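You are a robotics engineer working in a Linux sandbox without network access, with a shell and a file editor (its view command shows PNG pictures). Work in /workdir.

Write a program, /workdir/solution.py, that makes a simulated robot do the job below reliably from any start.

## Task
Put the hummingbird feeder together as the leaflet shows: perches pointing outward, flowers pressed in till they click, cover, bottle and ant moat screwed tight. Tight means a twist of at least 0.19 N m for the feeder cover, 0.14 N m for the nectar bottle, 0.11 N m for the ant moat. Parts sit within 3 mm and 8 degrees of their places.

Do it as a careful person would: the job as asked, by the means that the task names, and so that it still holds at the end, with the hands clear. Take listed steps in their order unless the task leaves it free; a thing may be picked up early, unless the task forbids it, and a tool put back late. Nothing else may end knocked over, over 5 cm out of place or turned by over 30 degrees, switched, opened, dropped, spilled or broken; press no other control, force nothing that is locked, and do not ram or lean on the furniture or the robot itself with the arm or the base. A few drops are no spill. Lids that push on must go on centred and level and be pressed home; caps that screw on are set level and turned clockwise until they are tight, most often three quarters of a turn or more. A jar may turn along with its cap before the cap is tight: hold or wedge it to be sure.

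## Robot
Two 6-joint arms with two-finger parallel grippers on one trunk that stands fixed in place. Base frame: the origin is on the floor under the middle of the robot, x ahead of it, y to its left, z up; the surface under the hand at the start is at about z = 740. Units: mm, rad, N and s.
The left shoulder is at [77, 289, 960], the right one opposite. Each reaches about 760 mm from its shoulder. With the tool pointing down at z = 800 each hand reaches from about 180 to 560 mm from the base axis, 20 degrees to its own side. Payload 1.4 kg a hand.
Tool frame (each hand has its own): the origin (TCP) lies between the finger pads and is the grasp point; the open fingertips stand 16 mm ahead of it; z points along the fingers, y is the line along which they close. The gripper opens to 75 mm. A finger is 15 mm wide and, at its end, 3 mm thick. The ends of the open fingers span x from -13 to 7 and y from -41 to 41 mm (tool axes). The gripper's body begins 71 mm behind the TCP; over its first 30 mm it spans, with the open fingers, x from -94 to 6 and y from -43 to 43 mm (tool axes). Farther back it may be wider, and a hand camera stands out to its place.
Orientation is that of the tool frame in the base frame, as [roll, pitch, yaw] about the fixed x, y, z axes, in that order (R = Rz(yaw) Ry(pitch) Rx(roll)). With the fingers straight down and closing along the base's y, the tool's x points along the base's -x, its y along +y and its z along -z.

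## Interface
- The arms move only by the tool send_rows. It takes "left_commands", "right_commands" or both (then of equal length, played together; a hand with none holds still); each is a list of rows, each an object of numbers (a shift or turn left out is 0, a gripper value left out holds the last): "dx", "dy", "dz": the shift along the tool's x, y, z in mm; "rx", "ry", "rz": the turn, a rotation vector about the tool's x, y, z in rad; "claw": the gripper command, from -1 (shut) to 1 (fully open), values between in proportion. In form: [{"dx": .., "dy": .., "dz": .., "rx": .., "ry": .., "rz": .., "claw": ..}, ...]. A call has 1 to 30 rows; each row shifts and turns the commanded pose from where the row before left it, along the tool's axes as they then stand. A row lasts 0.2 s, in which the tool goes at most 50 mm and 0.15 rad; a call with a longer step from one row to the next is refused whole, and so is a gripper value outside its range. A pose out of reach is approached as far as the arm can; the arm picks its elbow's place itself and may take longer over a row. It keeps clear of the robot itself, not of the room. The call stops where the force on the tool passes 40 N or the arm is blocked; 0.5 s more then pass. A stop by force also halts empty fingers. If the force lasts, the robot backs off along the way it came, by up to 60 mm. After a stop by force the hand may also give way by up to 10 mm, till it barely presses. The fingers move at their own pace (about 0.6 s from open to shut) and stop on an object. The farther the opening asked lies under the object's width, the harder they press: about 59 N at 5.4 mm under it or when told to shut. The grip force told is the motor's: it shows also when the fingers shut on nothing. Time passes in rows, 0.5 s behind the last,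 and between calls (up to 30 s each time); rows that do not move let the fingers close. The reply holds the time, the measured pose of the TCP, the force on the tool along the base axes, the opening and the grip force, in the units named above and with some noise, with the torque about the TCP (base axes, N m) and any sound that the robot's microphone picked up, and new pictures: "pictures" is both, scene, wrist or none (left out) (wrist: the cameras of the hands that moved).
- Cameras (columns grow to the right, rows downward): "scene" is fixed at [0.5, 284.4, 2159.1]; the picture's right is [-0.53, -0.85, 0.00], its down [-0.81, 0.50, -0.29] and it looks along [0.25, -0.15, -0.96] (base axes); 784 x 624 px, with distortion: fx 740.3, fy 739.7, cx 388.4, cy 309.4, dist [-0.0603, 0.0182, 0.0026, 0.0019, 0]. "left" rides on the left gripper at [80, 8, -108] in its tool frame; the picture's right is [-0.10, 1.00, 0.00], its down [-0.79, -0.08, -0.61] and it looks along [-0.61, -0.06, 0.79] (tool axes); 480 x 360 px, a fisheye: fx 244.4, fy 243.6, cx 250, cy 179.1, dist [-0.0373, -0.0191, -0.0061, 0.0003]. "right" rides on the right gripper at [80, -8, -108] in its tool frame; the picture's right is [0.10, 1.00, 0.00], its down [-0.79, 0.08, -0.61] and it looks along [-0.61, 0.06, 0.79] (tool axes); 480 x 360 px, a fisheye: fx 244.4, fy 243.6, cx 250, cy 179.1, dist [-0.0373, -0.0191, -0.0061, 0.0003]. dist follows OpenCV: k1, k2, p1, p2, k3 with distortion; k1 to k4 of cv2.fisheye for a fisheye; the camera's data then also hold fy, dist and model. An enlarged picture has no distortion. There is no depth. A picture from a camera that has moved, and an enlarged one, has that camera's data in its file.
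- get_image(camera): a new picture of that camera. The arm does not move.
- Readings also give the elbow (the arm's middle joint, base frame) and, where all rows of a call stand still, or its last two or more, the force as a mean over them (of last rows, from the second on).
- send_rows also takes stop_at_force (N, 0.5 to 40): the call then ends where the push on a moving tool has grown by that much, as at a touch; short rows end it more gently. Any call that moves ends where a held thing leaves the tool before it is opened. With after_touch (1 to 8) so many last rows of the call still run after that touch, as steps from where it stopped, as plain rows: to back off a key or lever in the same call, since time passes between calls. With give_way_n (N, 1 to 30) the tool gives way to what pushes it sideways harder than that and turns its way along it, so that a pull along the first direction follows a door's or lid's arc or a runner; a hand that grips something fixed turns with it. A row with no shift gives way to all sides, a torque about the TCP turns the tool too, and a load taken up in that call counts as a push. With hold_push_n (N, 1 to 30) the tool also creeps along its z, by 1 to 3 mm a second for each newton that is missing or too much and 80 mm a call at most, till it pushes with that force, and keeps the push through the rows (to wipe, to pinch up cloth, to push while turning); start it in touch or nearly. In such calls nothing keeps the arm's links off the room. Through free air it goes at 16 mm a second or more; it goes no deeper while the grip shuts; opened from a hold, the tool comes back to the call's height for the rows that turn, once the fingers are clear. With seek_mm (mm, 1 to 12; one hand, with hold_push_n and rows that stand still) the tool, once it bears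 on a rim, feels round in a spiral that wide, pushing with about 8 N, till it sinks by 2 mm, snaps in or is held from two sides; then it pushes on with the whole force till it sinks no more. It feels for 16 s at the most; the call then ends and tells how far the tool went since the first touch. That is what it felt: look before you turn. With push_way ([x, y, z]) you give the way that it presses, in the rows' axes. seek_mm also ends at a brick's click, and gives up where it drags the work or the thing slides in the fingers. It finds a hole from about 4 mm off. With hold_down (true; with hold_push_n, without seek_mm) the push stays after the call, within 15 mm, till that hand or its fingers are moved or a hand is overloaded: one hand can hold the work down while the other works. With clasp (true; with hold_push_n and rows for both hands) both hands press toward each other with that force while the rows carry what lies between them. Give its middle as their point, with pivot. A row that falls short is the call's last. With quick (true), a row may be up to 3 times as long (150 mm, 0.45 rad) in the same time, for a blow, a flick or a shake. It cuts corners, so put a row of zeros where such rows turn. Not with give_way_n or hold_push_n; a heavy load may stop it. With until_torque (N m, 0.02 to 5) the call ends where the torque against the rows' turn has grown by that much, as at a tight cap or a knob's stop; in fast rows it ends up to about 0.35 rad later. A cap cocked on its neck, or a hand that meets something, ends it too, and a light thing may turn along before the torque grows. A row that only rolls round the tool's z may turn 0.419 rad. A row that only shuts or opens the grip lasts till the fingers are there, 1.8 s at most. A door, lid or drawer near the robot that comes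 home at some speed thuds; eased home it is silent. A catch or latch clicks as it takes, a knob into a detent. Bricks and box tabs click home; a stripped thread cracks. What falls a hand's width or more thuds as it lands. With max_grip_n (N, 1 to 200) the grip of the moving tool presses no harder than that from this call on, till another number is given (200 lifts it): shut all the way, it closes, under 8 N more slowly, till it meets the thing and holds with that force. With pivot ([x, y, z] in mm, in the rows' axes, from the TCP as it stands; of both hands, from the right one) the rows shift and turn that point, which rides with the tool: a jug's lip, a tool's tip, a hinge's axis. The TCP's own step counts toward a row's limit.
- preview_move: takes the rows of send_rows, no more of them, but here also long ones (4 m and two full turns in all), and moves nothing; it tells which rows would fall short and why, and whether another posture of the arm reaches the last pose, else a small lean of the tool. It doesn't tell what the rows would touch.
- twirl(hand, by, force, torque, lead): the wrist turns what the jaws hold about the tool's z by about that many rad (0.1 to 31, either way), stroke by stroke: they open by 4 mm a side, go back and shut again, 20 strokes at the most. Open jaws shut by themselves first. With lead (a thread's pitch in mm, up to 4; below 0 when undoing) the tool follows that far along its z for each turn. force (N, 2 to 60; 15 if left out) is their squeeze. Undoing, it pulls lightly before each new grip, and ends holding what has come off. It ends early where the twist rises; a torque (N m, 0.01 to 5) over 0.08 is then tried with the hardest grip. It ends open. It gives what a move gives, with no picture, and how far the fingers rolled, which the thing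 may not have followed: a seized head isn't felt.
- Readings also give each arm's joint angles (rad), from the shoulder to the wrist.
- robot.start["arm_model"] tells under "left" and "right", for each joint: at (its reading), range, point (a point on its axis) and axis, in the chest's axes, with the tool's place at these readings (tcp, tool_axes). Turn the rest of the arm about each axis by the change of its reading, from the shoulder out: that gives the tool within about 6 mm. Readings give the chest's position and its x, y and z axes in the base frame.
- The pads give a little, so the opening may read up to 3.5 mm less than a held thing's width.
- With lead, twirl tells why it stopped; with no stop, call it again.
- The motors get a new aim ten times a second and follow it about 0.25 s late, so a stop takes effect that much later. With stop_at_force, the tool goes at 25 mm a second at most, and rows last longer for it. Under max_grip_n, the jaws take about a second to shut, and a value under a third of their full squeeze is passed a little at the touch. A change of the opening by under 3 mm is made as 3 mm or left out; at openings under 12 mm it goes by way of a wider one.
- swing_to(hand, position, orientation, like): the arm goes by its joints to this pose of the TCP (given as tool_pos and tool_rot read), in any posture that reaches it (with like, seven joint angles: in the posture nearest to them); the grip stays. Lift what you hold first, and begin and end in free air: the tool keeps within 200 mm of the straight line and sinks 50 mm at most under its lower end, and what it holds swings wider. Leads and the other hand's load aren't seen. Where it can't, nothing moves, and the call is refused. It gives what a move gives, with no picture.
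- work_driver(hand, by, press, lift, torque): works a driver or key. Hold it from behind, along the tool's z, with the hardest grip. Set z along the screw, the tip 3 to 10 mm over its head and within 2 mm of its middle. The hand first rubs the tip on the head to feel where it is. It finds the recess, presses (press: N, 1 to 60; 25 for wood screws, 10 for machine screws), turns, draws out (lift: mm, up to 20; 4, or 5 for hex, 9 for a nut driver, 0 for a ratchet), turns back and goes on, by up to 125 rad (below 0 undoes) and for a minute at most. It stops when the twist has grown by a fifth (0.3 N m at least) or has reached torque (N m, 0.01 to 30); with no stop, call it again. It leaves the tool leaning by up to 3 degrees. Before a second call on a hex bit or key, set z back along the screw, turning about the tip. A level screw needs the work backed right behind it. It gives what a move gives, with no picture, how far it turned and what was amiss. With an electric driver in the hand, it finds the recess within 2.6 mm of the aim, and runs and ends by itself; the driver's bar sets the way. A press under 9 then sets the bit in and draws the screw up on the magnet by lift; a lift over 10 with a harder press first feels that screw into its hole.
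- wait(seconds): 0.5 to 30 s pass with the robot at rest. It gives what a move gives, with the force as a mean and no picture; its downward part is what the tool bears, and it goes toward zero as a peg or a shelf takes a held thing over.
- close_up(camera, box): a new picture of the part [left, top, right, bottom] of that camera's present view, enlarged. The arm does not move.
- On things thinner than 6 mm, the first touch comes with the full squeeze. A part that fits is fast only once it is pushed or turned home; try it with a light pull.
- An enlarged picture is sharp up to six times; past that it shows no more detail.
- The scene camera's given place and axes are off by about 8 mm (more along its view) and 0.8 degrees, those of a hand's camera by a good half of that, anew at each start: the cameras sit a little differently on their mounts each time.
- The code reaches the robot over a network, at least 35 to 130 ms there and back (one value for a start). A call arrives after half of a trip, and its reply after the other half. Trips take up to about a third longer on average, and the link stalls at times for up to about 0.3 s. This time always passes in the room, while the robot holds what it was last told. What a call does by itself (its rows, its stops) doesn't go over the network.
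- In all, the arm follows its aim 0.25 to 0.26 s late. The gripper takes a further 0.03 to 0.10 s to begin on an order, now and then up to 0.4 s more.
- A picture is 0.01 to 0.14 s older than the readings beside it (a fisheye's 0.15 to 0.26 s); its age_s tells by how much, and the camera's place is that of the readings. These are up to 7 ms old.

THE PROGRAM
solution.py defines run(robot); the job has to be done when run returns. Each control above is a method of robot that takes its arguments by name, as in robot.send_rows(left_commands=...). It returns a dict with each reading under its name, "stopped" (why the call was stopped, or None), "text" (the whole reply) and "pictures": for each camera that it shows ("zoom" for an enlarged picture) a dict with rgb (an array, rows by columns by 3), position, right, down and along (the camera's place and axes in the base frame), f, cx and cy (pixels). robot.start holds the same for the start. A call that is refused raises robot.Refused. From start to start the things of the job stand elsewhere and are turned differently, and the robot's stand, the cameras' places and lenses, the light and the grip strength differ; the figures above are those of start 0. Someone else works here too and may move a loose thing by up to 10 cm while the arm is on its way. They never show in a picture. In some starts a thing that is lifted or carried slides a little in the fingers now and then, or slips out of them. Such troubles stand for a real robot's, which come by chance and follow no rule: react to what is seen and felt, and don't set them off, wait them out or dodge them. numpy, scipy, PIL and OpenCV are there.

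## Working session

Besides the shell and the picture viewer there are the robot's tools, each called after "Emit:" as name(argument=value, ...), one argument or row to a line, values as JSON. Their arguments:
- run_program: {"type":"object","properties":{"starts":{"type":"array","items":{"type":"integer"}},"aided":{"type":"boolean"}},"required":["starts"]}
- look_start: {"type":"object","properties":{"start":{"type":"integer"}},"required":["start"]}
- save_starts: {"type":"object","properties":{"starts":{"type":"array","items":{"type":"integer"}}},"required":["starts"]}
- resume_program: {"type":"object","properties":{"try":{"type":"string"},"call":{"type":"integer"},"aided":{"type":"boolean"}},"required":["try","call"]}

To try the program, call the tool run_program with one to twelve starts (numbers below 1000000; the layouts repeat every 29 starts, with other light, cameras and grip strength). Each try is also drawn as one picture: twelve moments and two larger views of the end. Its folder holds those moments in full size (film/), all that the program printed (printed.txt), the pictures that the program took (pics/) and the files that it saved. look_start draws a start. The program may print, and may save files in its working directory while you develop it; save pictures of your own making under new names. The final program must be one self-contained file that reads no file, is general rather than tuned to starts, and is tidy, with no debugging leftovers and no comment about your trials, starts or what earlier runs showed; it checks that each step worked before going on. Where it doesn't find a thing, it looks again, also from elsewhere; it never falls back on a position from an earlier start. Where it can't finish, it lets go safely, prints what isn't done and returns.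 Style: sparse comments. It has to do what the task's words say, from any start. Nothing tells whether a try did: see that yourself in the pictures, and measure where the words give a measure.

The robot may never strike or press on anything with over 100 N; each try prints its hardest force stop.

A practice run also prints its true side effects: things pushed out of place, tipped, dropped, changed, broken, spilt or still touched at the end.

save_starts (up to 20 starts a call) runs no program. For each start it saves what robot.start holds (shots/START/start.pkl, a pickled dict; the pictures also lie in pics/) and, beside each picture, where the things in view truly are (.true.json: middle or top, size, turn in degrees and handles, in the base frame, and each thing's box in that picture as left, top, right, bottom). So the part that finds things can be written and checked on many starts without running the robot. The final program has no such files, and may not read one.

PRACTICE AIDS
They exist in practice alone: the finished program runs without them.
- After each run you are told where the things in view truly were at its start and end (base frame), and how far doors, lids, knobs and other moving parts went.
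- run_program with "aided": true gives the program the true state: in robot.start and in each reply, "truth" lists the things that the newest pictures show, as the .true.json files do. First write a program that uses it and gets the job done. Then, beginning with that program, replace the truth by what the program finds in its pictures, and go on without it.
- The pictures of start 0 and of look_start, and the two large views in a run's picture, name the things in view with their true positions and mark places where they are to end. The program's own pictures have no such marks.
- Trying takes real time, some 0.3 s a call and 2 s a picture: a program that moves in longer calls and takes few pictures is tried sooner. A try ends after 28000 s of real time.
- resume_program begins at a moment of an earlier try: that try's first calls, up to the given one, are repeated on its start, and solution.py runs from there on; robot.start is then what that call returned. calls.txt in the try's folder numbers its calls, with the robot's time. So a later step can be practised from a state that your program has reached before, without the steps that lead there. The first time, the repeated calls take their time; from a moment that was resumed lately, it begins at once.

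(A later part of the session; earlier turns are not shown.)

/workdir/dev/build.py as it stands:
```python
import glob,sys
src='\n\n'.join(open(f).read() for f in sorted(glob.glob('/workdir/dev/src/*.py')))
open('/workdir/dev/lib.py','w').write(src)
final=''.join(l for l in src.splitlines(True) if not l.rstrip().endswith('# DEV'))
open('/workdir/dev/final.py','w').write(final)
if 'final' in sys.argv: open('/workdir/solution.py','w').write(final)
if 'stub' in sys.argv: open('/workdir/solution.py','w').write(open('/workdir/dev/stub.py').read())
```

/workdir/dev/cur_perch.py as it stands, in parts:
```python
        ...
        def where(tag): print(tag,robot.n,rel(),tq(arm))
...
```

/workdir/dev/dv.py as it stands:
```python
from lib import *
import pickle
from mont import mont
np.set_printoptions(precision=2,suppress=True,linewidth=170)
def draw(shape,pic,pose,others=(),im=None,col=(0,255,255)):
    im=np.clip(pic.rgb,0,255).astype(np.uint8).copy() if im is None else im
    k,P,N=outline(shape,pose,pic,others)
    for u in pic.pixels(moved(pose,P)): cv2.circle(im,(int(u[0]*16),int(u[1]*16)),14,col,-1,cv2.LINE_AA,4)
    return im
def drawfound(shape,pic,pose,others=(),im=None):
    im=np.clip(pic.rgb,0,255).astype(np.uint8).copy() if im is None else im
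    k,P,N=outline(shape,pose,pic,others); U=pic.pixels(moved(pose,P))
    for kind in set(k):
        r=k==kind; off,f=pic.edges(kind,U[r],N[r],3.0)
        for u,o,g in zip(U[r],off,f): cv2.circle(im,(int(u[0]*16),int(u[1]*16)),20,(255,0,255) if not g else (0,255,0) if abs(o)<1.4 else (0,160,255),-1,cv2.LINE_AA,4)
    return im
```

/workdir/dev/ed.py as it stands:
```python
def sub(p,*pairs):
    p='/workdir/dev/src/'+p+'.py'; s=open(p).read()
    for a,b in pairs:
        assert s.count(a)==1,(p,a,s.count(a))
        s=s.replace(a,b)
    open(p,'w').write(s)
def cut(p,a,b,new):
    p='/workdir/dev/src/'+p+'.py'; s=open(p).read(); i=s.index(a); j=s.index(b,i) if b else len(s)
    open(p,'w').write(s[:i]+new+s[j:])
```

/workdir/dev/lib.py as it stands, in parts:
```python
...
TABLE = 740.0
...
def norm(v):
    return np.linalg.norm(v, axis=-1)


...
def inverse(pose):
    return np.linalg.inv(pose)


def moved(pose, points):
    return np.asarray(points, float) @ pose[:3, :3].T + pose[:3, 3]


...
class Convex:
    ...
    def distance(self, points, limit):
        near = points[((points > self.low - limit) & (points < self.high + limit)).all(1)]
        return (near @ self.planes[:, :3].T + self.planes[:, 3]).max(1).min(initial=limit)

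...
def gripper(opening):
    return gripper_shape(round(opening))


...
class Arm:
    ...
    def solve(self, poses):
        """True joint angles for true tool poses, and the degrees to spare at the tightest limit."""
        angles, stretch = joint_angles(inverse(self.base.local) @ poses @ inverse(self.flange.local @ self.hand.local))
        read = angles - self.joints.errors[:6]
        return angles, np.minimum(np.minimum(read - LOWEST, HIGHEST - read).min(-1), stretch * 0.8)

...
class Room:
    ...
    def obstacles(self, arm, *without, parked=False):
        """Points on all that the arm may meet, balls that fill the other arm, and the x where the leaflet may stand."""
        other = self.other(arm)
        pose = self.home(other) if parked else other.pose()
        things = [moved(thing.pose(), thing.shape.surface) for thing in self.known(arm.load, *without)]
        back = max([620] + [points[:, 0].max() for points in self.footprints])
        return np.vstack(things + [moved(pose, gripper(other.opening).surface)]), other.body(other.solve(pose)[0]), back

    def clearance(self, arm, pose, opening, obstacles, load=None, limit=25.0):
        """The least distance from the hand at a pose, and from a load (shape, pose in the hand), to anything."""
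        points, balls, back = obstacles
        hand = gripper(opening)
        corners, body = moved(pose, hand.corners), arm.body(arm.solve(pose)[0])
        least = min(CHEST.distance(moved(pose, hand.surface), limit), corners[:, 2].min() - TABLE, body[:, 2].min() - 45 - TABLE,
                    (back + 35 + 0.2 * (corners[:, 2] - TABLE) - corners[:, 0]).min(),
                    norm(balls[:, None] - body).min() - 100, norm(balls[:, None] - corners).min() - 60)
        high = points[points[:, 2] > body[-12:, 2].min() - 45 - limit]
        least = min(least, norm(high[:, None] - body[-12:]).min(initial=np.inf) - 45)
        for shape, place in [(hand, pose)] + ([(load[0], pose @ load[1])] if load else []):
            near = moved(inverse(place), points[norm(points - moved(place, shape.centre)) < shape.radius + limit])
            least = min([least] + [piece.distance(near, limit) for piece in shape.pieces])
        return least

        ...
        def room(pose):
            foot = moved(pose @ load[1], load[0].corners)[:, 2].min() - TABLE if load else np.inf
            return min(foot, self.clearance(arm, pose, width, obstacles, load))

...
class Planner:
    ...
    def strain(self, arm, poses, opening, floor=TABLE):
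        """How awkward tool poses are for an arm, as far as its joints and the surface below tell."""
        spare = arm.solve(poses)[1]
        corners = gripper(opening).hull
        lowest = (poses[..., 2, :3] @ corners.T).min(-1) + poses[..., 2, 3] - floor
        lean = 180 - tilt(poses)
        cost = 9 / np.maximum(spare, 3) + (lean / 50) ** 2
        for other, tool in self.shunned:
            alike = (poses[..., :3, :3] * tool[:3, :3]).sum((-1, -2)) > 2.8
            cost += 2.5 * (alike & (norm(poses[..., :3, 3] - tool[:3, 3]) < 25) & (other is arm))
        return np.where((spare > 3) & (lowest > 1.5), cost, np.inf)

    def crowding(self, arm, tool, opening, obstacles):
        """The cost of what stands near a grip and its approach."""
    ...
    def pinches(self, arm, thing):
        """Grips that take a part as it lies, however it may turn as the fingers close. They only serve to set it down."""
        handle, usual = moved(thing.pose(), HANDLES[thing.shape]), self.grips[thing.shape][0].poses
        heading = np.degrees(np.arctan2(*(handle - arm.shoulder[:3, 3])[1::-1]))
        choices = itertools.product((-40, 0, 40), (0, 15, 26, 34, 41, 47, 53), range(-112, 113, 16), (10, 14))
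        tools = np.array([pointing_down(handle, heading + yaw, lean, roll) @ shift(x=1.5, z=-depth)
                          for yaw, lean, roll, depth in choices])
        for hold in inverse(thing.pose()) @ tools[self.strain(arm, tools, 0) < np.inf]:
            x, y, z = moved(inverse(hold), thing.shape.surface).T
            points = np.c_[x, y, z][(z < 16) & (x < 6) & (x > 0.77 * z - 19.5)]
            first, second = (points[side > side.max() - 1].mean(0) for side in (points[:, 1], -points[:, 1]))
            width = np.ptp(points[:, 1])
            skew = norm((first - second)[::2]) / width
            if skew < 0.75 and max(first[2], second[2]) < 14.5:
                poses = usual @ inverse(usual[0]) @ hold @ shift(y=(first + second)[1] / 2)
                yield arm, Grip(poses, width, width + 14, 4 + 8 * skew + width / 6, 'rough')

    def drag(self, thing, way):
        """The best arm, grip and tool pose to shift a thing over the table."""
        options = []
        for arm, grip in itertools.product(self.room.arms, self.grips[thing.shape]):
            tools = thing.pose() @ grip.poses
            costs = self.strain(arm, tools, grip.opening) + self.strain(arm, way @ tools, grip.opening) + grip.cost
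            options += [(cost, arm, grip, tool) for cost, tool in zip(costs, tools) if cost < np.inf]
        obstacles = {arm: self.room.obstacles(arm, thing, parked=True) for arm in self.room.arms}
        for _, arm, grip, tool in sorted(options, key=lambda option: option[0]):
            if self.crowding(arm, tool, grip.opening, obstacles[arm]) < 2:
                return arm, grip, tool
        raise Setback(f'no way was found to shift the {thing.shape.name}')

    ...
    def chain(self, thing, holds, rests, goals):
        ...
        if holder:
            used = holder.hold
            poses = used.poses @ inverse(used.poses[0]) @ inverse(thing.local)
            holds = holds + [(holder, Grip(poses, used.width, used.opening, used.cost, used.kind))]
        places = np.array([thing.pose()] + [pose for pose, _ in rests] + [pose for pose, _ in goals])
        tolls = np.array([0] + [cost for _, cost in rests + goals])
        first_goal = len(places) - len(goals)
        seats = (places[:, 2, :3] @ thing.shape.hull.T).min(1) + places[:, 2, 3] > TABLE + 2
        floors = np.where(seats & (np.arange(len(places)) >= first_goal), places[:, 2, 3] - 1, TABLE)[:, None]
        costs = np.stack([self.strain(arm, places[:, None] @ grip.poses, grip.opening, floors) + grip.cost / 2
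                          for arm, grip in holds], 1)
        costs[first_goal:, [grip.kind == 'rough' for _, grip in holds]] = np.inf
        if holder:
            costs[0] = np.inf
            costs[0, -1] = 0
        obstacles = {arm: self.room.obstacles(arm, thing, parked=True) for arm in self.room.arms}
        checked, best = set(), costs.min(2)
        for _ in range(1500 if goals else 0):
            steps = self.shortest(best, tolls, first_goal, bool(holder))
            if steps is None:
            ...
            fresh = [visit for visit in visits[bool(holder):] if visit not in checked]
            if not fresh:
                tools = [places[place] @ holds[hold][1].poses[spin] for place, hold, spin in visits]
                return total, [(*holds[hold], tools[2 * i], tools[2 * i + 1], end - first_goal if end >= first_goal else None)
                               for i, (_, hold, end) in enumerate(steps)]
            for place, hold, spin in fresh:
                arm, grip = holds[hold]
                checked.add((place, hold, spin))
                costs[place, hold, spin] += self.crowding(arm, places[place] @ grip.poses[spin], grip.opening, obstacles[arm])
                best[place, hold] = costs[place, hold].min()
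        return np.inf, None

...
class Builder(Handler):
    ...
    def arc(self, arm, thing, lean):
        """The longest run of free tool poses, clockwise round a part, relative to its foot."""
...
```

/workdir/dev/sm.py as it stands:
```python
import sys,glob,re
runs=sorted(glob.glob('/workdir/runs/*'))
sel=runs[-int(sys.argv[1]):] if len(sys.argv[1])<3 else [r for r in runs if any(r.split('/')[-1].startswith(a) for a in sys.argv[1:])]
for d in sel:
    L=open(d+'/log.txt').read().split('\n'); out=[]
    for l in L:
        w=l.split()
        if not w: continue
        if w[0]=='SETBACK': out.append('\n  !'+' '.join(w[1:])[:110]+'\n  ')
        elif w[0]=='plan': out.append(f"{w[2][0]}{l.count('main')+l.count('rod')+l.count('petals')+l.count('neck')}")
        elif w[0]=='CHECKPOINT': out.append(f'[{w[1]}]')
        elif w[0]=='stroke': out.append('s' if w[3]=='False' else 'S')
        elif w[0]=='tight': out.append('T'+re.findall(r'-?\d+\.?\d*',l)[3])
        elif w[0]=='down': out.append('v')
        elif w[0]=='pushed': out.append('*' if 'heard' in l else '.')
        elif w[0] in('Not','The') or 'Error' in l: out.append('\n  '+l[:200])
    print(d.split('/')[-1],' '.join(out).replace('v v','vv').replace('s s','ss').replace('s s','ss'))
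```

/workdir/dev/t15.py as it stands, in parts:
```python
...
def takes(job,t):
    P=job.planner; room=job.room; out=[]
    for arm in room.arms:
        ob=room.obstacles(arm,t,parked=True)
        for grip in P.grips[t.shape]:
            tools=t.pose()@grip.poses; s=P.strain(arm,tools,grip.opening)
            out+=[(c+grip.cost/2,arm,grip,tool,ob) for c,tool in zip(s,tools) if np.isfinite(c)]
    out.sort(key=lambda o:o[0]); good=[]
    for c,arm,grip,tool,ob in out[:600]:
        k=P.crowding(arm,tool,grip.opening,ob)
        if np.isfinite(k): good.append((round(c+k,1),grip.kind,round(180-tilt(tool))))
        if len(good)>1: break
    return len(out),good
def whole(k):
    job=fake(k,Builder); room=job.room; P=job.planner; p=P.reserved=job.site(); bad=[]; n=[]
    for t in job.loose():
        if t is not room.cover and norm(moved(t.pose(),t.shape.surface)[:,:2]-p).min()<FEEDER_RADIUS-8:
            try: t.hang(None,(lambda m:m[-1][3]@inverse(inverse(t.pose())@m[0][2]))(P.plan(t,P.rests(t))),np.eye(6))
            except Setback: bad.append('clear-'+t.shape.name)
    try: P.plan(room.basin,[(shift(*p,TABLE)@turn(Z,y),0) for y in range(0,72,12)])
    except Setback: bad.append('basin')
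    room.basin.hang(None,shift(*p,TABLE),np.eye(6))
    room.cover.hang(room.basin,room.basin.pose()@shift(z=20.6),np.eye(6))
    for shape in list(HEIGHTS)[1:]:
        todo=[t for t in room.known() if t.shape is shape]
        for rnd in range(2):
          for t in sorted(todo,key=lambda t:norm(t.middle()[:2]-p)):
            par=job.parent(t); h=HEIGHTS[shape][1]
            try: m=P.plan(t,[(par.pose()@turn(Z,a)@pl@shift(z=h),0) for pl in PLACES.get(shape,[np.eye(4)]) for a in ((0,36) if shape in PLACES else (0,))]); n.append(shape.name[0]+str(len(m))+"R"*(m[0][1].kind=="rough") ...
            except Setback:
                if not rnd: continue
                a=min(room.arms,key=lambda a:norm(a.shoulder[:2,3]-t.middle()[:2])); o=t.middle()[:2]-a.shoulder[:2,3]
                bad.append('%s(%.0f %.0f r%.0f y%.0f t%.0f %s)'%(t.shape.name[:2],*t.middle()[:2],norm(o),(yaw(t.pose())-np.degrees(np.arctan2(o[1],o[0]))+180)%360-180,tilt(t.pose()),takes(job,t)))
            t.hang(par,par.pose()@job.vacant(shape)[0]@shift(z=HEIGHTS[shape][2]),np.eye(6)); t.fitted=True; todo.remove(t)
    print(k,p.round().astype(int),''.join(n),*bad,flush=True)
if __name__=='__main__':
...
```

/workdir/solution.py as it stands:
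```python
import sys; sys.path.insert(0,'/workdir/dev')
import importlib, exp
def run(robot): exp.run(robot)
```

```bash
cd /workdir/dev; python - <<'E'
from ed import *
sub('g_plan',('''        """How awkward tool poses are for an arm, as far as its joints and the surface below tell."""
        spare = arm.solve(poses)[1]
        corners = gripper(opening).hull
        lowest = (poses[..., 2, :3] @ corners.T).min(-1) + poses[..., 2, 3] - floor
''','''        """How awkward tool poses are for an arm's joints, and a guess at their crowding from the surface below."""
        spare = arm.solve(poses)[1]
        lowest = (poses[..., 2, :3] @ gripper(opening).hull.T).min(-1) + poses[..., 2, 3] - floor
'''),
("        return np.where((spare > 3) & (lowest > 1.5), cost, np.inf)","        return np.where((spare > 3) & (lowest > 1.5), cost, np.inf), 4 / np.clip(lowest, 1.5, 3.2)"),
("tools[self.strain(arm, tools, 0) < np.inf]","tools[self.strain(arm, tools, 0)[0] < np.inf]"),
("costs = self.strain(arm, tools, grip.opening) + self.strain(arm, way @ tools, grip.opening) + grip.cost","costs = self.strain(arm, np.array([tools, way @ tools]), grip.opening)[0].sum(0) + grip.cost"),
("""        costs = np.stack([self.strain(arm, places[:, None] @ grip.poses, grip.opening, floors) + grip.cost / 2
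                          for arm, grip in holds], 1)
""","""        costs, guesses = np.stack([self.strain(arm, places[:, None] @ grip.poses, grip.opening, floors) for arm, grip in holds], 2)
        costs += guesses + [[grip.cost / 2] for _, grip in holds]
"""),
("""                costs[place, hold, spin] += self.crowding(arm, places[place] @ grip.poses[spin], grip.opening, obstacles[arm])
""","""                crowding = self.crowding(arm, places[place] @ grip.poses[spin], grip.opening, obstacles[arm])
                costs[place, hold, spin] += crowding - guesses[place, hold, spin]
"""))
sub('b_shapes',("""        near = points[((points > self.low - limit) & (points < self.high + limit)).all(1)]
""","""        inside = (points > self.low - limit) & (points < self.high + limit)
        near = points[inside[:, 0] & inside[:, 1] & inside[:, 2]]
"""))
sub('f_room',("near = moved(inverse(place), points[norm(points - moved(place, shape.centre)) < shape.radius + limit])",
"near = moved(inverse(place), points[np.square(points - moved(place, shape.centre)) @ np.ones(3) < (shape.radius + limit) ** 2])"))
E
python build.py; sed -i 's/s=P.strain(arm,tools,grip.opening)/s=P.strain(arm,tools,grip.opening)[0]/' t15.py; export OMP_NUM_THREADS=1; time (python t15.py $(seq 0 14) > a.txt 2>&1 &  python t15.py $(seq 15 28) > b.txt 2>&1; wait); cat a.txt b.txt | sed 's/np.float64//g'
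```

```text
0 [ 385 -142] p1p2p2Rp1p2f1f1f1f1f1b1m1
1 [ 369 -121] p1p1p1p2p2f1f1f1f1f1b2m1
2 [ 292 -162] p1p1p1p2p1f1f1f1f1f1b2m2
3 [ 384 -106] p1p1p1p2p2f1f1f1f1f1b1m1
4 [ 392 -119] p1p1p2p1p2f1f2f1f1f1b1m2
5 [ 337 -134] p1p1p2p2p1f1f1f1f1f1b1m2
6 [302 -43] p1p2p2p2p1f1f1f1f1f1b1m1
7 [354 113] p1p1p1p1p1f1f1f1f1f1b1m2
8 [ 331 -105] p2p2p1p1p1f1f1f1f1f1b1m2
9 [ 363 -125] p1p1p1p1p2f1f1f1f2f1b1m2
10 [ 342 -137] p2p1p1p1p1f1f1f1f1f1b1m2
11 [ 293 -162] p1p1p1p1p1f1f1f1f1f1b1m2
12 [358 -63] p2p1p1p2p1f1f1f1f1f1b2m1
13 [354  77] p1p2p1p1p2f1f1f1f1f1b2m2
14 [ 342 -133] p1p1p1p1p1f1f1f1f1f1b1m1
15 [ 411 -112] p1p1p1p2p2f1f1f1f1f2b1m2
16 [ 431 -123] p2Rp2Rp1p1p1f1f1f1f1f1b2m2
17 [ 395 -114] p1p2p1p1p1f1f1f1f2Rf1b1m2
18 [ 351 -123] p1p1p1p1p1f1f1f1f1f1b1m1
19 [ 338 -136] p1p1p1p1p1f1f1f1f1f1b1m1
20 [ 373 -131] p1p2p1p1p1f1f1f1f1f1b1m2
21 [ 337 -140] p1p1p2p2p1f1f1f1f1f2b1m1
22 [ 440 -180] p1p2p2p2p1f1f1f1f1f1b2m1
23 [ 428 -138] p1p1p1p2Rp1f1f1f1f1f1b2m1
24 [ 349 -160] p1p1p2p2p1f1f1f1f1f1b2m2
25 [ 384 -107] p1p2p1p2p1f1f1f3f1f1b1m2
26 [ 391 -103] p2p1p1p1p1f1f1f1f1f1b1m1
27 [ 436 -174] p1p2p2p1p1f1f1f1f1f1b1m2
28 [ 346 -128] p1p1p2p2p1f1f1f1f1f1b2m2
real	0m36.671s
user	1m11.248s
sys	0m0.699s
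```

```bash
cd /workdir/dev; python - <<'E'
from ed import *
sub('g_plan',("""        floors = np.where(seats & (np.arange(len(places)) >= first_goal), places[:, 2, 3] - 1, TABLE)[:, None]
""","""        seats[:first_goal] = False
        floors = np.where(seats, np.minimum(places[:, 2, 3] - 1, TABLE + 35), TABLE)[:, None]
"""))
E
python build.py; python - <<'E'
s=open('t15.py').read()
s=s.replace("    print(k,p.round()","    n.append(' arcs '+' '.join(str([max(len(job.arc(a,t,l)) for a in room.arms) for l in (0,12,24)]) for t in (room.moat,)))\n    print(k,p.round()")
open('t15.py','w').write(s)
E
export OMP_NUM_THREADS=1; (python t15.py 2 6 7 12 13 15 > a.txt 2>&1 &  python t15.py 16 22 23 27 28 > b.txt 2>&1; wait); cat a.txt b.txt | sed 's/np.float64//g'
```

```text
2 [ 292 -162] p1p1p1p2p1f1f1f1f1f1b2m1 arcs [30, 30, 28]
6 [302 -43] p1p2p2p2p1f1f1f1f1f1b1m1 arcs [30, 30, 26]
7 [354 113] p1p1p1p1p1f1f1f1f1f1b1m1 arcs [30, 30, 26]
12 [358 -63] p2p1p1p2p1f1f1f1f1f1b2m1 arcs [11, 28, 25]
13 [354  77] p1p2p1p1p2f1f1f1f1f1b2m1 arcs [30, 29, 25]
15 [ 411 -112] p1p1p1p2p2f1f1f1f1f2b1m1 arcs [7, 25, 24]
16 [ 431 -123] p2Rp2Rp1p1p1f1f1f1f1f1b2m1 arcs [4, 24, 23]
22 [ 440 -180] p1p2p2p2p1f1f1f1f1f1b2m1 arcs [7, 26, 24]
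23 [ 428 -138] p1p1p1p2Rp1f1f1f1f1f1b2m1 arcs [6, 25, 23]
27 [ 436 -174] p1p2p2p1p1f1f1f1f1f1b1m1 arcs [7, 26, 24]
28 [ 346 -128] p1p1p2p2p1f1f1f1f1f1b2m2 arcs [30, 30, 27]
```

Emit:
run_program(
  starts=[1,2,3,16,17],
  aided=true,
)

```text
start 1: the program ran to its end; ended at 1351 s after 887 calls; force stops 0; side effects: none; picture: runs/041_start1/film.png
truly, at the start (base frame, mm): feeder basin middle [540.0, -44.0, 754.0], turned -79.0 degrees; perch middle [387.0, 34.0, 746.0], turned -84.0 degrees; perch middle [340.0, 139.0, 746.0], turned -39.0 degrees; perch middle [581.0, 466.0, 746.0], turned 72.0 degrees; perch middle [328.0, -68.0, 746.0], turned 144.0 degrees; perch middle [621.0, 138.0, 746.0], turned 39.0 degrees; feeder cover middle [390.0, -247.0, 756.0], turned -70.0 degrees; feeding flower middle [368.0, 414.0, 750.0], turned -27.0 degrees; feeding flower middle [410.0, 189.0, 762.0], turned -44.0 degrees; feeding flower middle [408.0, -86.0, 750.0], turned -88.0 degrees; feeding flower middle [340.0, 260.0, 750.0], turned -147.0 degrees; feeding flower middle [522.0, -178.0, 750.0], turned 88.0 degrees; nectar bottle middle [694.0, -297.0, 768.0], turned 33.0 degrees; ant moat middle [502.0, -474.0, 762.0], turned -124.0 degrees; drying board middle [450.0, 240.0, 750.0], turned -90.0 degrees; bottle block middle [599.0, -362.0, 755.0], turned -83.0 degrees
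truly, at the end (base frame, mm): feeder basin middle [385.0, -141.0, 754.0], turned -44.0 degrees; perch middle [326.0, -203.0, 757.0], turned -133.0 degrees; perch middle [478.0, -122.0, 757.0], turned 10.0 degrees; perch middle [401.0, -48.0, 757.0], turned 83.0 degrees; perch middle [431.0, -218.0, 757.0], turned -62.0 degrees; perch middle [307.0, -98.0, 757.0], turned 154.0 degrees; feeder cover middle [388.0, -138.0, 776.0], turned 19.0 degrees; feeding flower middle [402.0, -179.0, 776.0], turned 148.0 degrees; feeding flower middle [402.0, -96.0, 776.0], turned -47.0 degrees; feeding flower middle [353.0, -112.0, 776.0], turned -91.0 degrees; feeding flower middle [432.0, -137.0, 776.0], turned 77.0 degrees; feeding flower middle [353.0, -164.0, 776.0], turned -123.0 degrees; nectar bottle middle [694.0, -297.0, 768.0], turned 33.0 degrees; ant moat middle [502.0, -474.0, 762.0], turned -124.0 degrees; bottle block middle [599.0, -362.0, 755.0], turned -83.0 degrees; leaflet middle [804.0, -84.0, 873.0], turned -83.0 degrees
cpu 120 calls 887 r/dev/lib.py", line 1489, in sight
    if self.room.look(arm, thing, *focus) is False:
       ~~~~~~~~~~~~~~^^^^^^^^^^^^^^^^^^^^
  File "/workdir/dev/exp.py", line 43, in look
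    r=_look(self,arm,thing,*a,**k); p=Room.pic; im=None
  File "/workdir/dev/lib.py", line 1057, in look
    match = self.recognise(picture, thing, thing.middle())
  File "/workdir/dev/lib.py", line 946, in recognise
    best = max(search(whole, picture, poses, spread, others),
               ~~~~~~^^^^^^^^^^^^^^^^^^^^^^^^^^^^^^^^^^^^^^^
  File "/workdir/dev/lib.py", line 526, in search
    worth = cv2.GaussianBlur(np.minimum(picture.colour('ring')[0], 0.2) - 0.01, (0, 0), 1 / scale)
cv2.error: OpenCV(4.12.0) /io/opencv/modules/imgproc/src/smooth.dispatch.cpp:293: error: (-215:Assertion failed) ksize.width > 0 && ksize.width % 2 == 1 && ksize.height > 0 && ksize.height % 2 == 1 in function 'createGaussianKernels'

start 2: the program ran to its end; ended at 2347 s after 1374 calls; force stops 0; side effects: feeder perch3 on the floor; picture: runs/041_start2/film.png
truly, at the start (base frame, mm): feeder basin middle [472.0, 32.0, 754.0], turned -151.0 degrees; perch middle [329.0, 561.0, 746.0], turned 121.0 degrees; perch middle [248.0, 433.0, 746.0], turned -118.0 degrees; perch middle [269.0, 97.0, 746.0], turned -57.0 degrees; perch middle [565.0, 274.0, 746.0], turned 23.0 degrees; perch middle [265.0, 196.0, 746.0], turned 51.0 degrees; feeder cover middle [343.0, -212.0, 756.0], turned -105.0 degrees; feeding flower middle [516.0, 442.0, 750.0], turned 45.0 degrees; feeding flower middle [253.0, 367.0, 750.0], turned 100.0 degrees; feeding flower middle [491.0, 506.0, 750.0], turned -52.0 degrees; feeding flower middle [519.0, 183.0, 750.0], turned -19.0 degrees; feeding flower middle [315.0, 244.0, 750.0], turned 2.0 degrees; nectar bottle middle [587.0, -176.0, 768.0], turned 91.0 degrees; ant moat middle [377.0, -377.0, 762.0], turned 106.0 degrees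; bottle block middle [509.0, -165.0, 755.0], turned -94.0 degrees; drying board middle [400.0, 340.0, 750.0], turned -90.0 degrees
truly, at the end (base frame, mm): feeder basin middle [262.0, 67.0, 754.0], turned -63.0 degrees; perch middle [356.0, 55.0, 757.0], turned -9.0 degrees; perch middle [186.0, 28.0, 757.0], turned -152.0 degrees; perch middle [281.0, -21.0, 757.0], turned -80.0 degrees; perch middle [307.0, 151.0, 757.0], turned 63.0 degrees; feeder cover middle [266.0, 69.0, 776.0], turned -11.0 degrees; feeding flower middle [223.0, 64.0, 776.0], turned -92.0 degrees; feeding flower middle [248.0, 109.0, 776.0], turned -13.0 degrees; feeding flower middle [299.0, 99.0, 776.0], turned -1.0 degrees; feeding flower middle [258.0, 26.0, 776.0], turned 54.0 degrees; nectar bottle middle [266.0, 69.0, 860.0], turned 176.0 degrees; ant moat middle [266.0, 69.0, 970.0], turned -127.0 degrees; drying board middle [400.0, 340.0, 750.0], turned -90.0 degrees; bottle block middle [509.0, -165.0, 755.0], turned -94.0 degrees
cpu 230 calls 1374 None

start 3: the program ran to its end; ended at 664 s after 425 calls; force stops 0; side effects: none; picture: runs/041_start3/film.png
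truly, at the start (base frame, mm): feeder basin middle [545.0, 0.0, 754.0], turned -90.0 degrees; perch middle [366.0, 279.0, 746.0], turned -19.0 degrees; perch middle [640.0, 473.0, 746.0], turned 113.0 degrees; perch middle [343.0, 202.0, 746.0], turned 143.0 degrees; perch middle [614.0, 144.0, 746.0], turned 140.0 degrees; perch middle [649.0, 220.0, 746.0], turned 55.0 degrees; feeder cover middle [401.0, -197.0, 756.0], turned -78.0 degrees; feeding flower middle [372.0, 381.0, 750.0], turned -173.0 degrees; feeding flower middle [415.0, 465.0, 750.0], turned 140.0 degrees; feeding flower middle [404.0, -51.0, 750.0], turned 143.0 degrees; feeding flower middle [425.0, 407.0, 752.0], turned 114.0 degrees; feeding flower middle [580.0, 240.0, 750.0], turned 75.0 degrees; nectar bottle middle [566.0, -159.0, 768.0], turned -80.0 degrees; ant moat middle [436.0, -380.0, 762.0], turned -127.0 degrees; bottle block middle [615.0, -256.0, 755.0], turned -92.0 degrees; drying board middle [500.0, 290.0, 750.0], turned -90.0 degrees
truly, at the end (base frame, mm): feeder basin middle [384.0, 45.0, 754.0], turned 93.0 degrees; perch middle [469.0, 30.0, 746.0], turned 3.0 degrees; perch middle [309.0, -13.0, 757.0], turned -140.0 degrees; perch middle [403.0, 277.0, 753.0], turned -107.0 degrees; perch middle [302.0, 94.0, 757.0], turned 147.0 degrees; perch middle [411.0, -40.0, 757.0], turned -69.0 degrees; feeder cover middle [379.0, 45.0, 776.0], turned -127.0 degrees; feeding flower middle [372.0, 381.0, 750.0], turned -173.0 degrees; feeding flower middle [415.0, 465.0, 750.0], turned 140.0 degrees; feeding flower middle [333.0, -116.0, 750.0], turned 120.0 degrees; feeding flower middle [425.0, 407.0, 752.0], turned 114.0 degrees; feeding flower middle [580.0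, 240.0, 750.0], turned 75.0 degrees; nectar bottle middle [566.0, -159.0, 768.0], turned -80.0 degrees; ant moat middle [436.0, -380.0, 762.0], turned -127.0 degrees; drying board middle [500.0, 290.0, 750.0], turned -90.0 degrees
cpu 58 calls 425 None

start 16: the program ran to its end; ended at 1330 s after 884 calls; force stops 2, the hardest at 40 N; side effects: none; picture: runs/041_start16/film.png
truly, at the start (base frame, mm): feeder basin middle [455.0, 30.0, 754.0], turned 100.0 degrees; perch middle [376.0, 303.0, 746.0], turned 108.0 degrees; perch middle [685.0, 172.0, 746.0], turned -72.0 degrees; perch middle [356.0, 396.0, 746.0], turned 66.0 degrees; perch middle [687.0, 90.0, 746.0], turned -83.0 degrees; perch middle [424.0, 571.0, 746.0], turned 123.0 degrees; feeder cover middle [454.0, -398.0, 756.0], turned -50.0 degrees; feeding flower middle [592.0, 150.0, 750.0], turned 79.0 degrees; feeding flower middle [420.0, 489.0, 750.0], turned 40.0 degrees; feeding flower middle [382.0, 201.0, 750.0], turned -28.0 degrees; feeding flower middle [593.0, 268.0, 752.0], turned 126.0 degrees; feeding flower middle [623.0, 392.0, 750.0], turned -39.0 degrees; nectar bottle middle [693.0, 5.0, 768.0], turned -56.0 degrees; ant moat middle [696.0, -144.0, 762.0], turned -156.0 degrees; bottle block middle [600.0, -200.0, 755.0], turned -90.0 degrees; drying board middle [512.0, 340.0, 750.0], turned -86.0 degrees
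truly, at the end (base frame, mm): feeder basin middle [438.0, -121.0, 754.0], turned 117.0 degrees; perch middle [343.0, -108.0, 757.0], turned 168.0 degrees; perch middle [391.0, -204.0, 757.0], turned -118.0 degrees; perch middle [514.0, -83.0, 757.0], turned 27.0 degrees; perch middle [497.0, -188.0, 757.0], turned -45.0 degrees; perch middle [420.0, -34.0, 757.0], turned 99.0 degrees; feeder cover middle [433.0, -123.0, 776.0], turned 8.0 degrees; feeding flower middle [402.0, -92.0, 776.0], turned 109.0 degrees; feeding flower middle [453.0, -85.0, 776.0], turned -23.0 degrees; feeding flower middle [393.0, -143.0, 776.0], turned -6.0 degrees; feeding flower middle [606.0, 248.0, 750.0], turned 42.0 degrees; feeding flower middle [439.0, -167.0, 776.0], turned -30.0 degrees; nectar bottle middle [693.0, 5.0, 768.0], turned -56.0 degrees; ant moat middle [696.0, -144.0, 762.0], turned -156.0 degrees; drying board middle [508.0, 340.0, 750.0], turned -87.0 degrees
cpu 133 calls 884 None

start 17: the program ran to its end; ended at 1353 s after 853 calls; force stops 1, the hardest at 43 N; side effects: feeder bottle on the floor; feeder cover is still touched; picture: runs/041_start17/film.png
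truly, at the start (base frame, mm): feeder basin middle [545.0, 100.0, 754.0], turned -90.0 degrees; perch middle [636.0, 247.0, 746.0], turned -138.0 degrees; perch middle [331.0, 201.0, 746.0], turned -159.0 degrees; perch middle [661.0, 382.0, 746.0], turned -163.0 degrees; perch middle [382.0, 568.0, 746.0], turned 106.0 degrees; perch middle [412.0, 132.0, 746.0], turned 44.0 degrees; feeder cover middle [440.0, -186.0, 756.0], turned -75.0 degrees; feeding flower middle [531.0, 478.0, 752.0], turned -84.0 degrees; feeding flower middle [390.0, 274.0, 750.0], turned -117.0 degrees; feeding flower middle [448.0, 227.0, 750.0], turned -99.0 degrees; feeding flower middle [561.0, 568.0, 750.0], turned 25.0 degrees; feeding flower middle [663.0, 144.0, 750.0], turned 112.0 degrees; nectar bottle middle [426.0, -326.0, 768.0], turned -78.0 degrees; ant moat middle [393.0, 31.0, 762.0], turned -23.0 degrees; drying board middle [463.0, 381.0, 750.0], turned -86.0 degrees; bottle block middle [600.0, -150.0, 755.0], turned -90.0 degrees
truly, at the end (base frame, mm): feeder basin middle [413.0, -94.0, 754.0], turned -73.0 degrees; perch middle [504.0, -122.0, 757.0], turned -17.0 degrees; perch middle [366.0, -19.0, 757.0], turned 125.0 degrees; perch middle [473.0, -21.0, 757.0], turned 52.0 degrees; perch middle [331.0, -120.0, 757.0], turned -162.0 degrees; perch middle [416.0, -184.0, 757.0], turned -91.0 degrees; feeder cover middle [418.0, -93.0, 776.0], turned -54.0 degrees; feeding flower middle [432.0, -135.0, 777.0], turned 145.0 degrees; feeding flower middle [382.0, -119.0, 776.0], turned 130.0 degrees; feeding flower middle [382.0, -67.0, 776.0], turned 180.0 degrees; feeding flower middle [462.0, -93.0, 776.0], turned -45.0 degrees; feeding flower middle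 [431.0, -51.0, 776.0], turned 113.0 degrees; nectar bottle middle [-393.0, -324.0, 28.0], turned 95.0 degrees; ant moat middle [393.0, 31.0, 762.0], turned -23.0 degrees; bottle block middle [607.0, -152.0, 755.0], turned -83.0 degrees
cpu 90 calls 853 r/dev/exp.py", line 11, in run
    try: msg=cur.main(robot)
             ~~~~~~~~^^^^^^^
  File "/workdir/dev/cur.py", line 3, in main
    def main(robot): lib.run(robot)
                     ~~~~~~~^^^^^^^
  File "/workdir/dev/lib.py", line 1973, in run
    builder.build()
    ~~~~~~~~~~~~~^^
  File "/workdir/dev/lib.py", line 1957, in build
    self.assemble()
    ~~~~~~~~~~~~~^^
  File "/workdir/dev/lib.py", line 1962, in assemble
    self.attempt(self.fit, self.unfitted()[0].shape)
    ~~~~~~~~~~~~^^^^^^^^^^^^^^^^^^^^^^^^^^^^^^^^^^^^
  File "/workdir/dev/lib.py", line 1588, in attempt
    return step(*arguments)
  File "/workdir/dev/lib.py", line 1915, in fit
    thing = min(parts, key=lambda part: (not part.parent, part.failures + 1.5 * (not part.known),
                                         norm(part.middle() - room.basin.middle())))
ValueError: min() iterable argument is empty
```

```bash
cd /workdir/dev; sed -i "s/out.append('\\\\n  !'+' '.join(w\[1:\])\[:110\]+'\\\\n  ')/out.append('\\\\n  !'+' '.join(w[1:]).replace('the ','')[:110]+';')/" sm.py; python sm.py 5
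```

```text
041_start1 [49] c1 c1 p1 p1 f1 f1 b1 b1 c1 c1 vv v s S s T20.36 [192] p1 p2 p1 p1 vv . [245] p1 p1 vv . [278] p1 p1 vv . [304] p2 p2 p1 p1 vv . [352] p2 p2 p1 p1 vv vv . [410] f1 f1 vv * [443] f1 f1 vv * [468] f1 f1 vv * [503] f1 f1 vv vv vv vv 
  !612 flower did not go in; f1 vv vv vv * [692] f1 
  !698 grip on flower failed; f1 
  !702 flower is not where it was; 
  !709 left arm wasstopped: out of reach; f1 f1 vv vv vv vv v 
  !832 flower did not go in; f2 f1 f2 
  !848 flower is not where it was; f1 f1 vv * [881] b1 b2
041_start16 [51] b1 b1 c1 c1 vv s S s T20.45 [132] p1 p1 p1 p1 vv . [178] p1 p1 p1 p1 vv . [224] p1 p1 vv vv vv vv v . [336] p2 p2 p1 p1 vv . [380] 
  !387 grip on cover failed; 
  !391 feeder was moved; p1 p1 vv vv . [468] f1 f1 vv vv vv * [559] f1 f1 vv vv * [617] f2 
  !619 flower is not where it was; f1 
  !627 grip on flower failed; f1 f1 vv vv * [691] f1 f2 
  !701 grip on flower failed; f2 f1 f1 vv vv vv vv v * [836] f2 f2 
  !851 grip on flower failed; f1 
  !855 flower is not where it was; f1 
  !864 grip on flower failed; f1 f1 
  !876 grip on flower failed; 
  !878 no way was found to take flower to its place; 
  !879 no way was found to take flower to its place; 
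  !880 no way was found to take flower to its place; 
  !881 no way was found to take flower to its place; 
  Not finished: no way was found to take the flower to its place. Not fitted: flower, bottle, moat
041_start17 [51] c1 c1 b1 b1 c1 c1 c1 vv s S s T20.56 [151] p1 p1 vv v . [191] s p1 
  !207 perch is not where it was; p2 p2 p1 p1 vv . [261] s p1 p1 vv . [303] s p1 p1 vv vv v . [390] s p2 p2 p1 p1 vv v 
  !506 right arm wasstopped: stopped in row 6 (right hand): force on tool passed its limit at 43 N (readings are; p1 vv vv vv vv v . [620] f1 f1 vv v * [664] f1 f1 vv * [689] f1 f1 vv vv * [745] f2 
  !754 grip on flower failed; f1 f1 vv vv * [819] f2 f1 f1 vv . 
  !852 basin is not where it was; 
  ValueError: min() iterable argument is empty
041_start2 [69] c1 c1 b1 b1 c1 c1 vv vv s S s T20.3 [183] p1 
  !186 perch is not where it was; p1 p1 vv . 
  !213 basin is not where it was; p1 p1 vv vv . [277] p2 p2 p1 p1 vv . [323] p1 p1 vv . [356] p2 p2 p1 p1 vv . [407] f1 
  !411 flower is not where it was; f1 f1 vv * [435] f1 f1 vv * [459] f1 f1 vv * [484] f1 f1 vv v * [523] f3 f3 f2 f2 f1 f1 vv v * [592] b2 b2 b1 b1 vv v ssss S s T11.37 [711] m1 m1 vv ssssss S s T162.02 [830] 
  !906 right arm wasstopped: out of reach; 
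  !974 right arm wasstopped: out of reach; 
  !1040 right arm wasstopped: out of reach; 
  !1106 right arm wasstopped: out of reach; 
  !1172 right arm wasstopped: out of reach; 
  !1238 right arm wasstopped: out of reach; 
  !1303 right arm wasstopped: out of reach; 
  !1370 right arm wasstopped: out of reach; 
  Not finished: the right arm wasstopped: out of reach. Not fitted: perch
041_start3 [58] f1 f1 b1 b1 c1 c1 vv s S s T20.65 [158] p1 
  !160 perch is not where it was; p1 p1 p1 vv . 
  !198 basin is not where it was; p1 p1 vv . [244] p2 p2 p1 p1 vv . [290] p1 p1 p1 p1 vv vv vv v . [421] 
  !425 no way was found to take perch to its place; 
  !425 no way was found to take perch to its place; 
  !425 no way was found to take perch to its place; 
  !425 no way was found to take perch to its place; 
  !425 no way was found to take perch to its place; 
  !425 no way was found to take perch to its place; 
  !425 no way was found to take perch to its place; 
  !425 no way was found to take perch to its place; 
  Not finished: no way was found to take the perch to its place. Not fitted: perch, flower, flower, flower, flower, flower, bottle, moat
```

```bash
cd /workdir/dev; cat > seg <<'E'
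#!/bin/bash
# seg run a b : log lines between call numbers
./lg $1 ${4:-150} | awk -v a=$2 -v b=$3 '{if($2 ~ /^[0-9]+$/) n=$2} n>=a && n<=b' | grep -v '^Setback'
E
chmod +x seg; ./seg 041_start1 503 560 | grep -v "look.*basin True"; python calls.py 041_start1 p 400 512 514 521 540
```

```text
 over 503 [-0.27 -0.56 2.99 0.21 0.07 -0.03]
 over 505 [-2.82 -0.56 1.29 -0.15 -0.39 0.31]
SETBACK 506 the right arm was stopped: stopped in row 6 (right hand): the force on the tool passed its limit at 43 N (the readings are from after the 
 plan 507 perch [('right', 'main', 9, 10, ([ 327., -159., 775.]))]
 look 509 right perch True [ 0.87 2. 0.69 23.83] [ 314.7 -164.4 785.1] 2.6
 over 510 [ 6.5 2.49 14.03 0.91 2.78 -0.04]
 over 512 [2.07 1.74 1.4 0.66 0.23 0.66]
 over 514 [ 0.83 0.61 -1.53 0.22 -0.24 -0.19]
 over 516 [ 0.84 0.01 -0.92 -0.16 0.17 0.11]
 over 518 [-0.03 -0.3 0.57 0.08 0.21 0.2 ]
 down 519 26.5 24.4 [-1.3, -0.3, 16.8] 
 look 521 right perch True [ 5.19 0. 0.79 40.19] [ 324.7 -157.2 769. ] 2.7
 over 522 [ 0.21 0.02 -1.77 -0.18 3.11 0.13]
 over 524 [ 3.78 0.82 2.6 0.07 0.12 -0.37]
 over 526 [ 0.85 0.1 0.51 -0.2 0.02 0.6 ]
 over 528 [-0.17 -0.2 0.54 -0.08 -0.07 0.21]
 down 529 28.0 24.4 [2.7, 0.9, 18.3] 
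 look 531 right perch True [ 0.49 0. 0.78 38.81] [ 328.8 -155.2 769.1] 0.5
 over 532 [ 0.33 -0.03 -2.09 -0.12 0.05 0.1 ]
 over 534 [-0.18 -0.35 2.52 0.06 0.15 0.1 ]
 over 536 [-0.46 0.05 0.74 -0. -0.11 0.13]
 over 538 [ 2.07 -0.09 0.72 0.08 -0.03 0.13]
 over 540 [-0.99 0.28 0.06 -0.12 0.07 0.04]
 over 542 [ 1.38 -0.49 -0.37 0.13 -0.04 -0.27]
 over 544 [-0.27 -0.1 0.2 -0.09 0.25 0.03]
 down 545 28.1 24.4 [0.4, 0.1, 17.8] 
 look 547 right perch True [ 2.53 0. 0.77 37.38] [ 329.9 -155.1 769.5] 0.5
 over 548 [ 1.43 -0.62 -1.75 -0.25 0.27 -0.18]
 over 550 [ 0.33 -0.27 2.02 0.25 0.05 0.54]
 over 552 [ 0.52 -0.4 -0.16 -0.03 -0.19 -0.23]
 over 554 [ 0.4 0.81 -0.48 -0.16 -0.14 -0.04]
 over 556 [ 0.39 0.99 -0.28 0.02 -0.06 -0.13]
 over 558 [ 0.49 -0.57 -0.36 -0.03 0.07 0.21]
 over 560 [ 0.66 0.22 0.17 0.03 0.1 -0.12]
```

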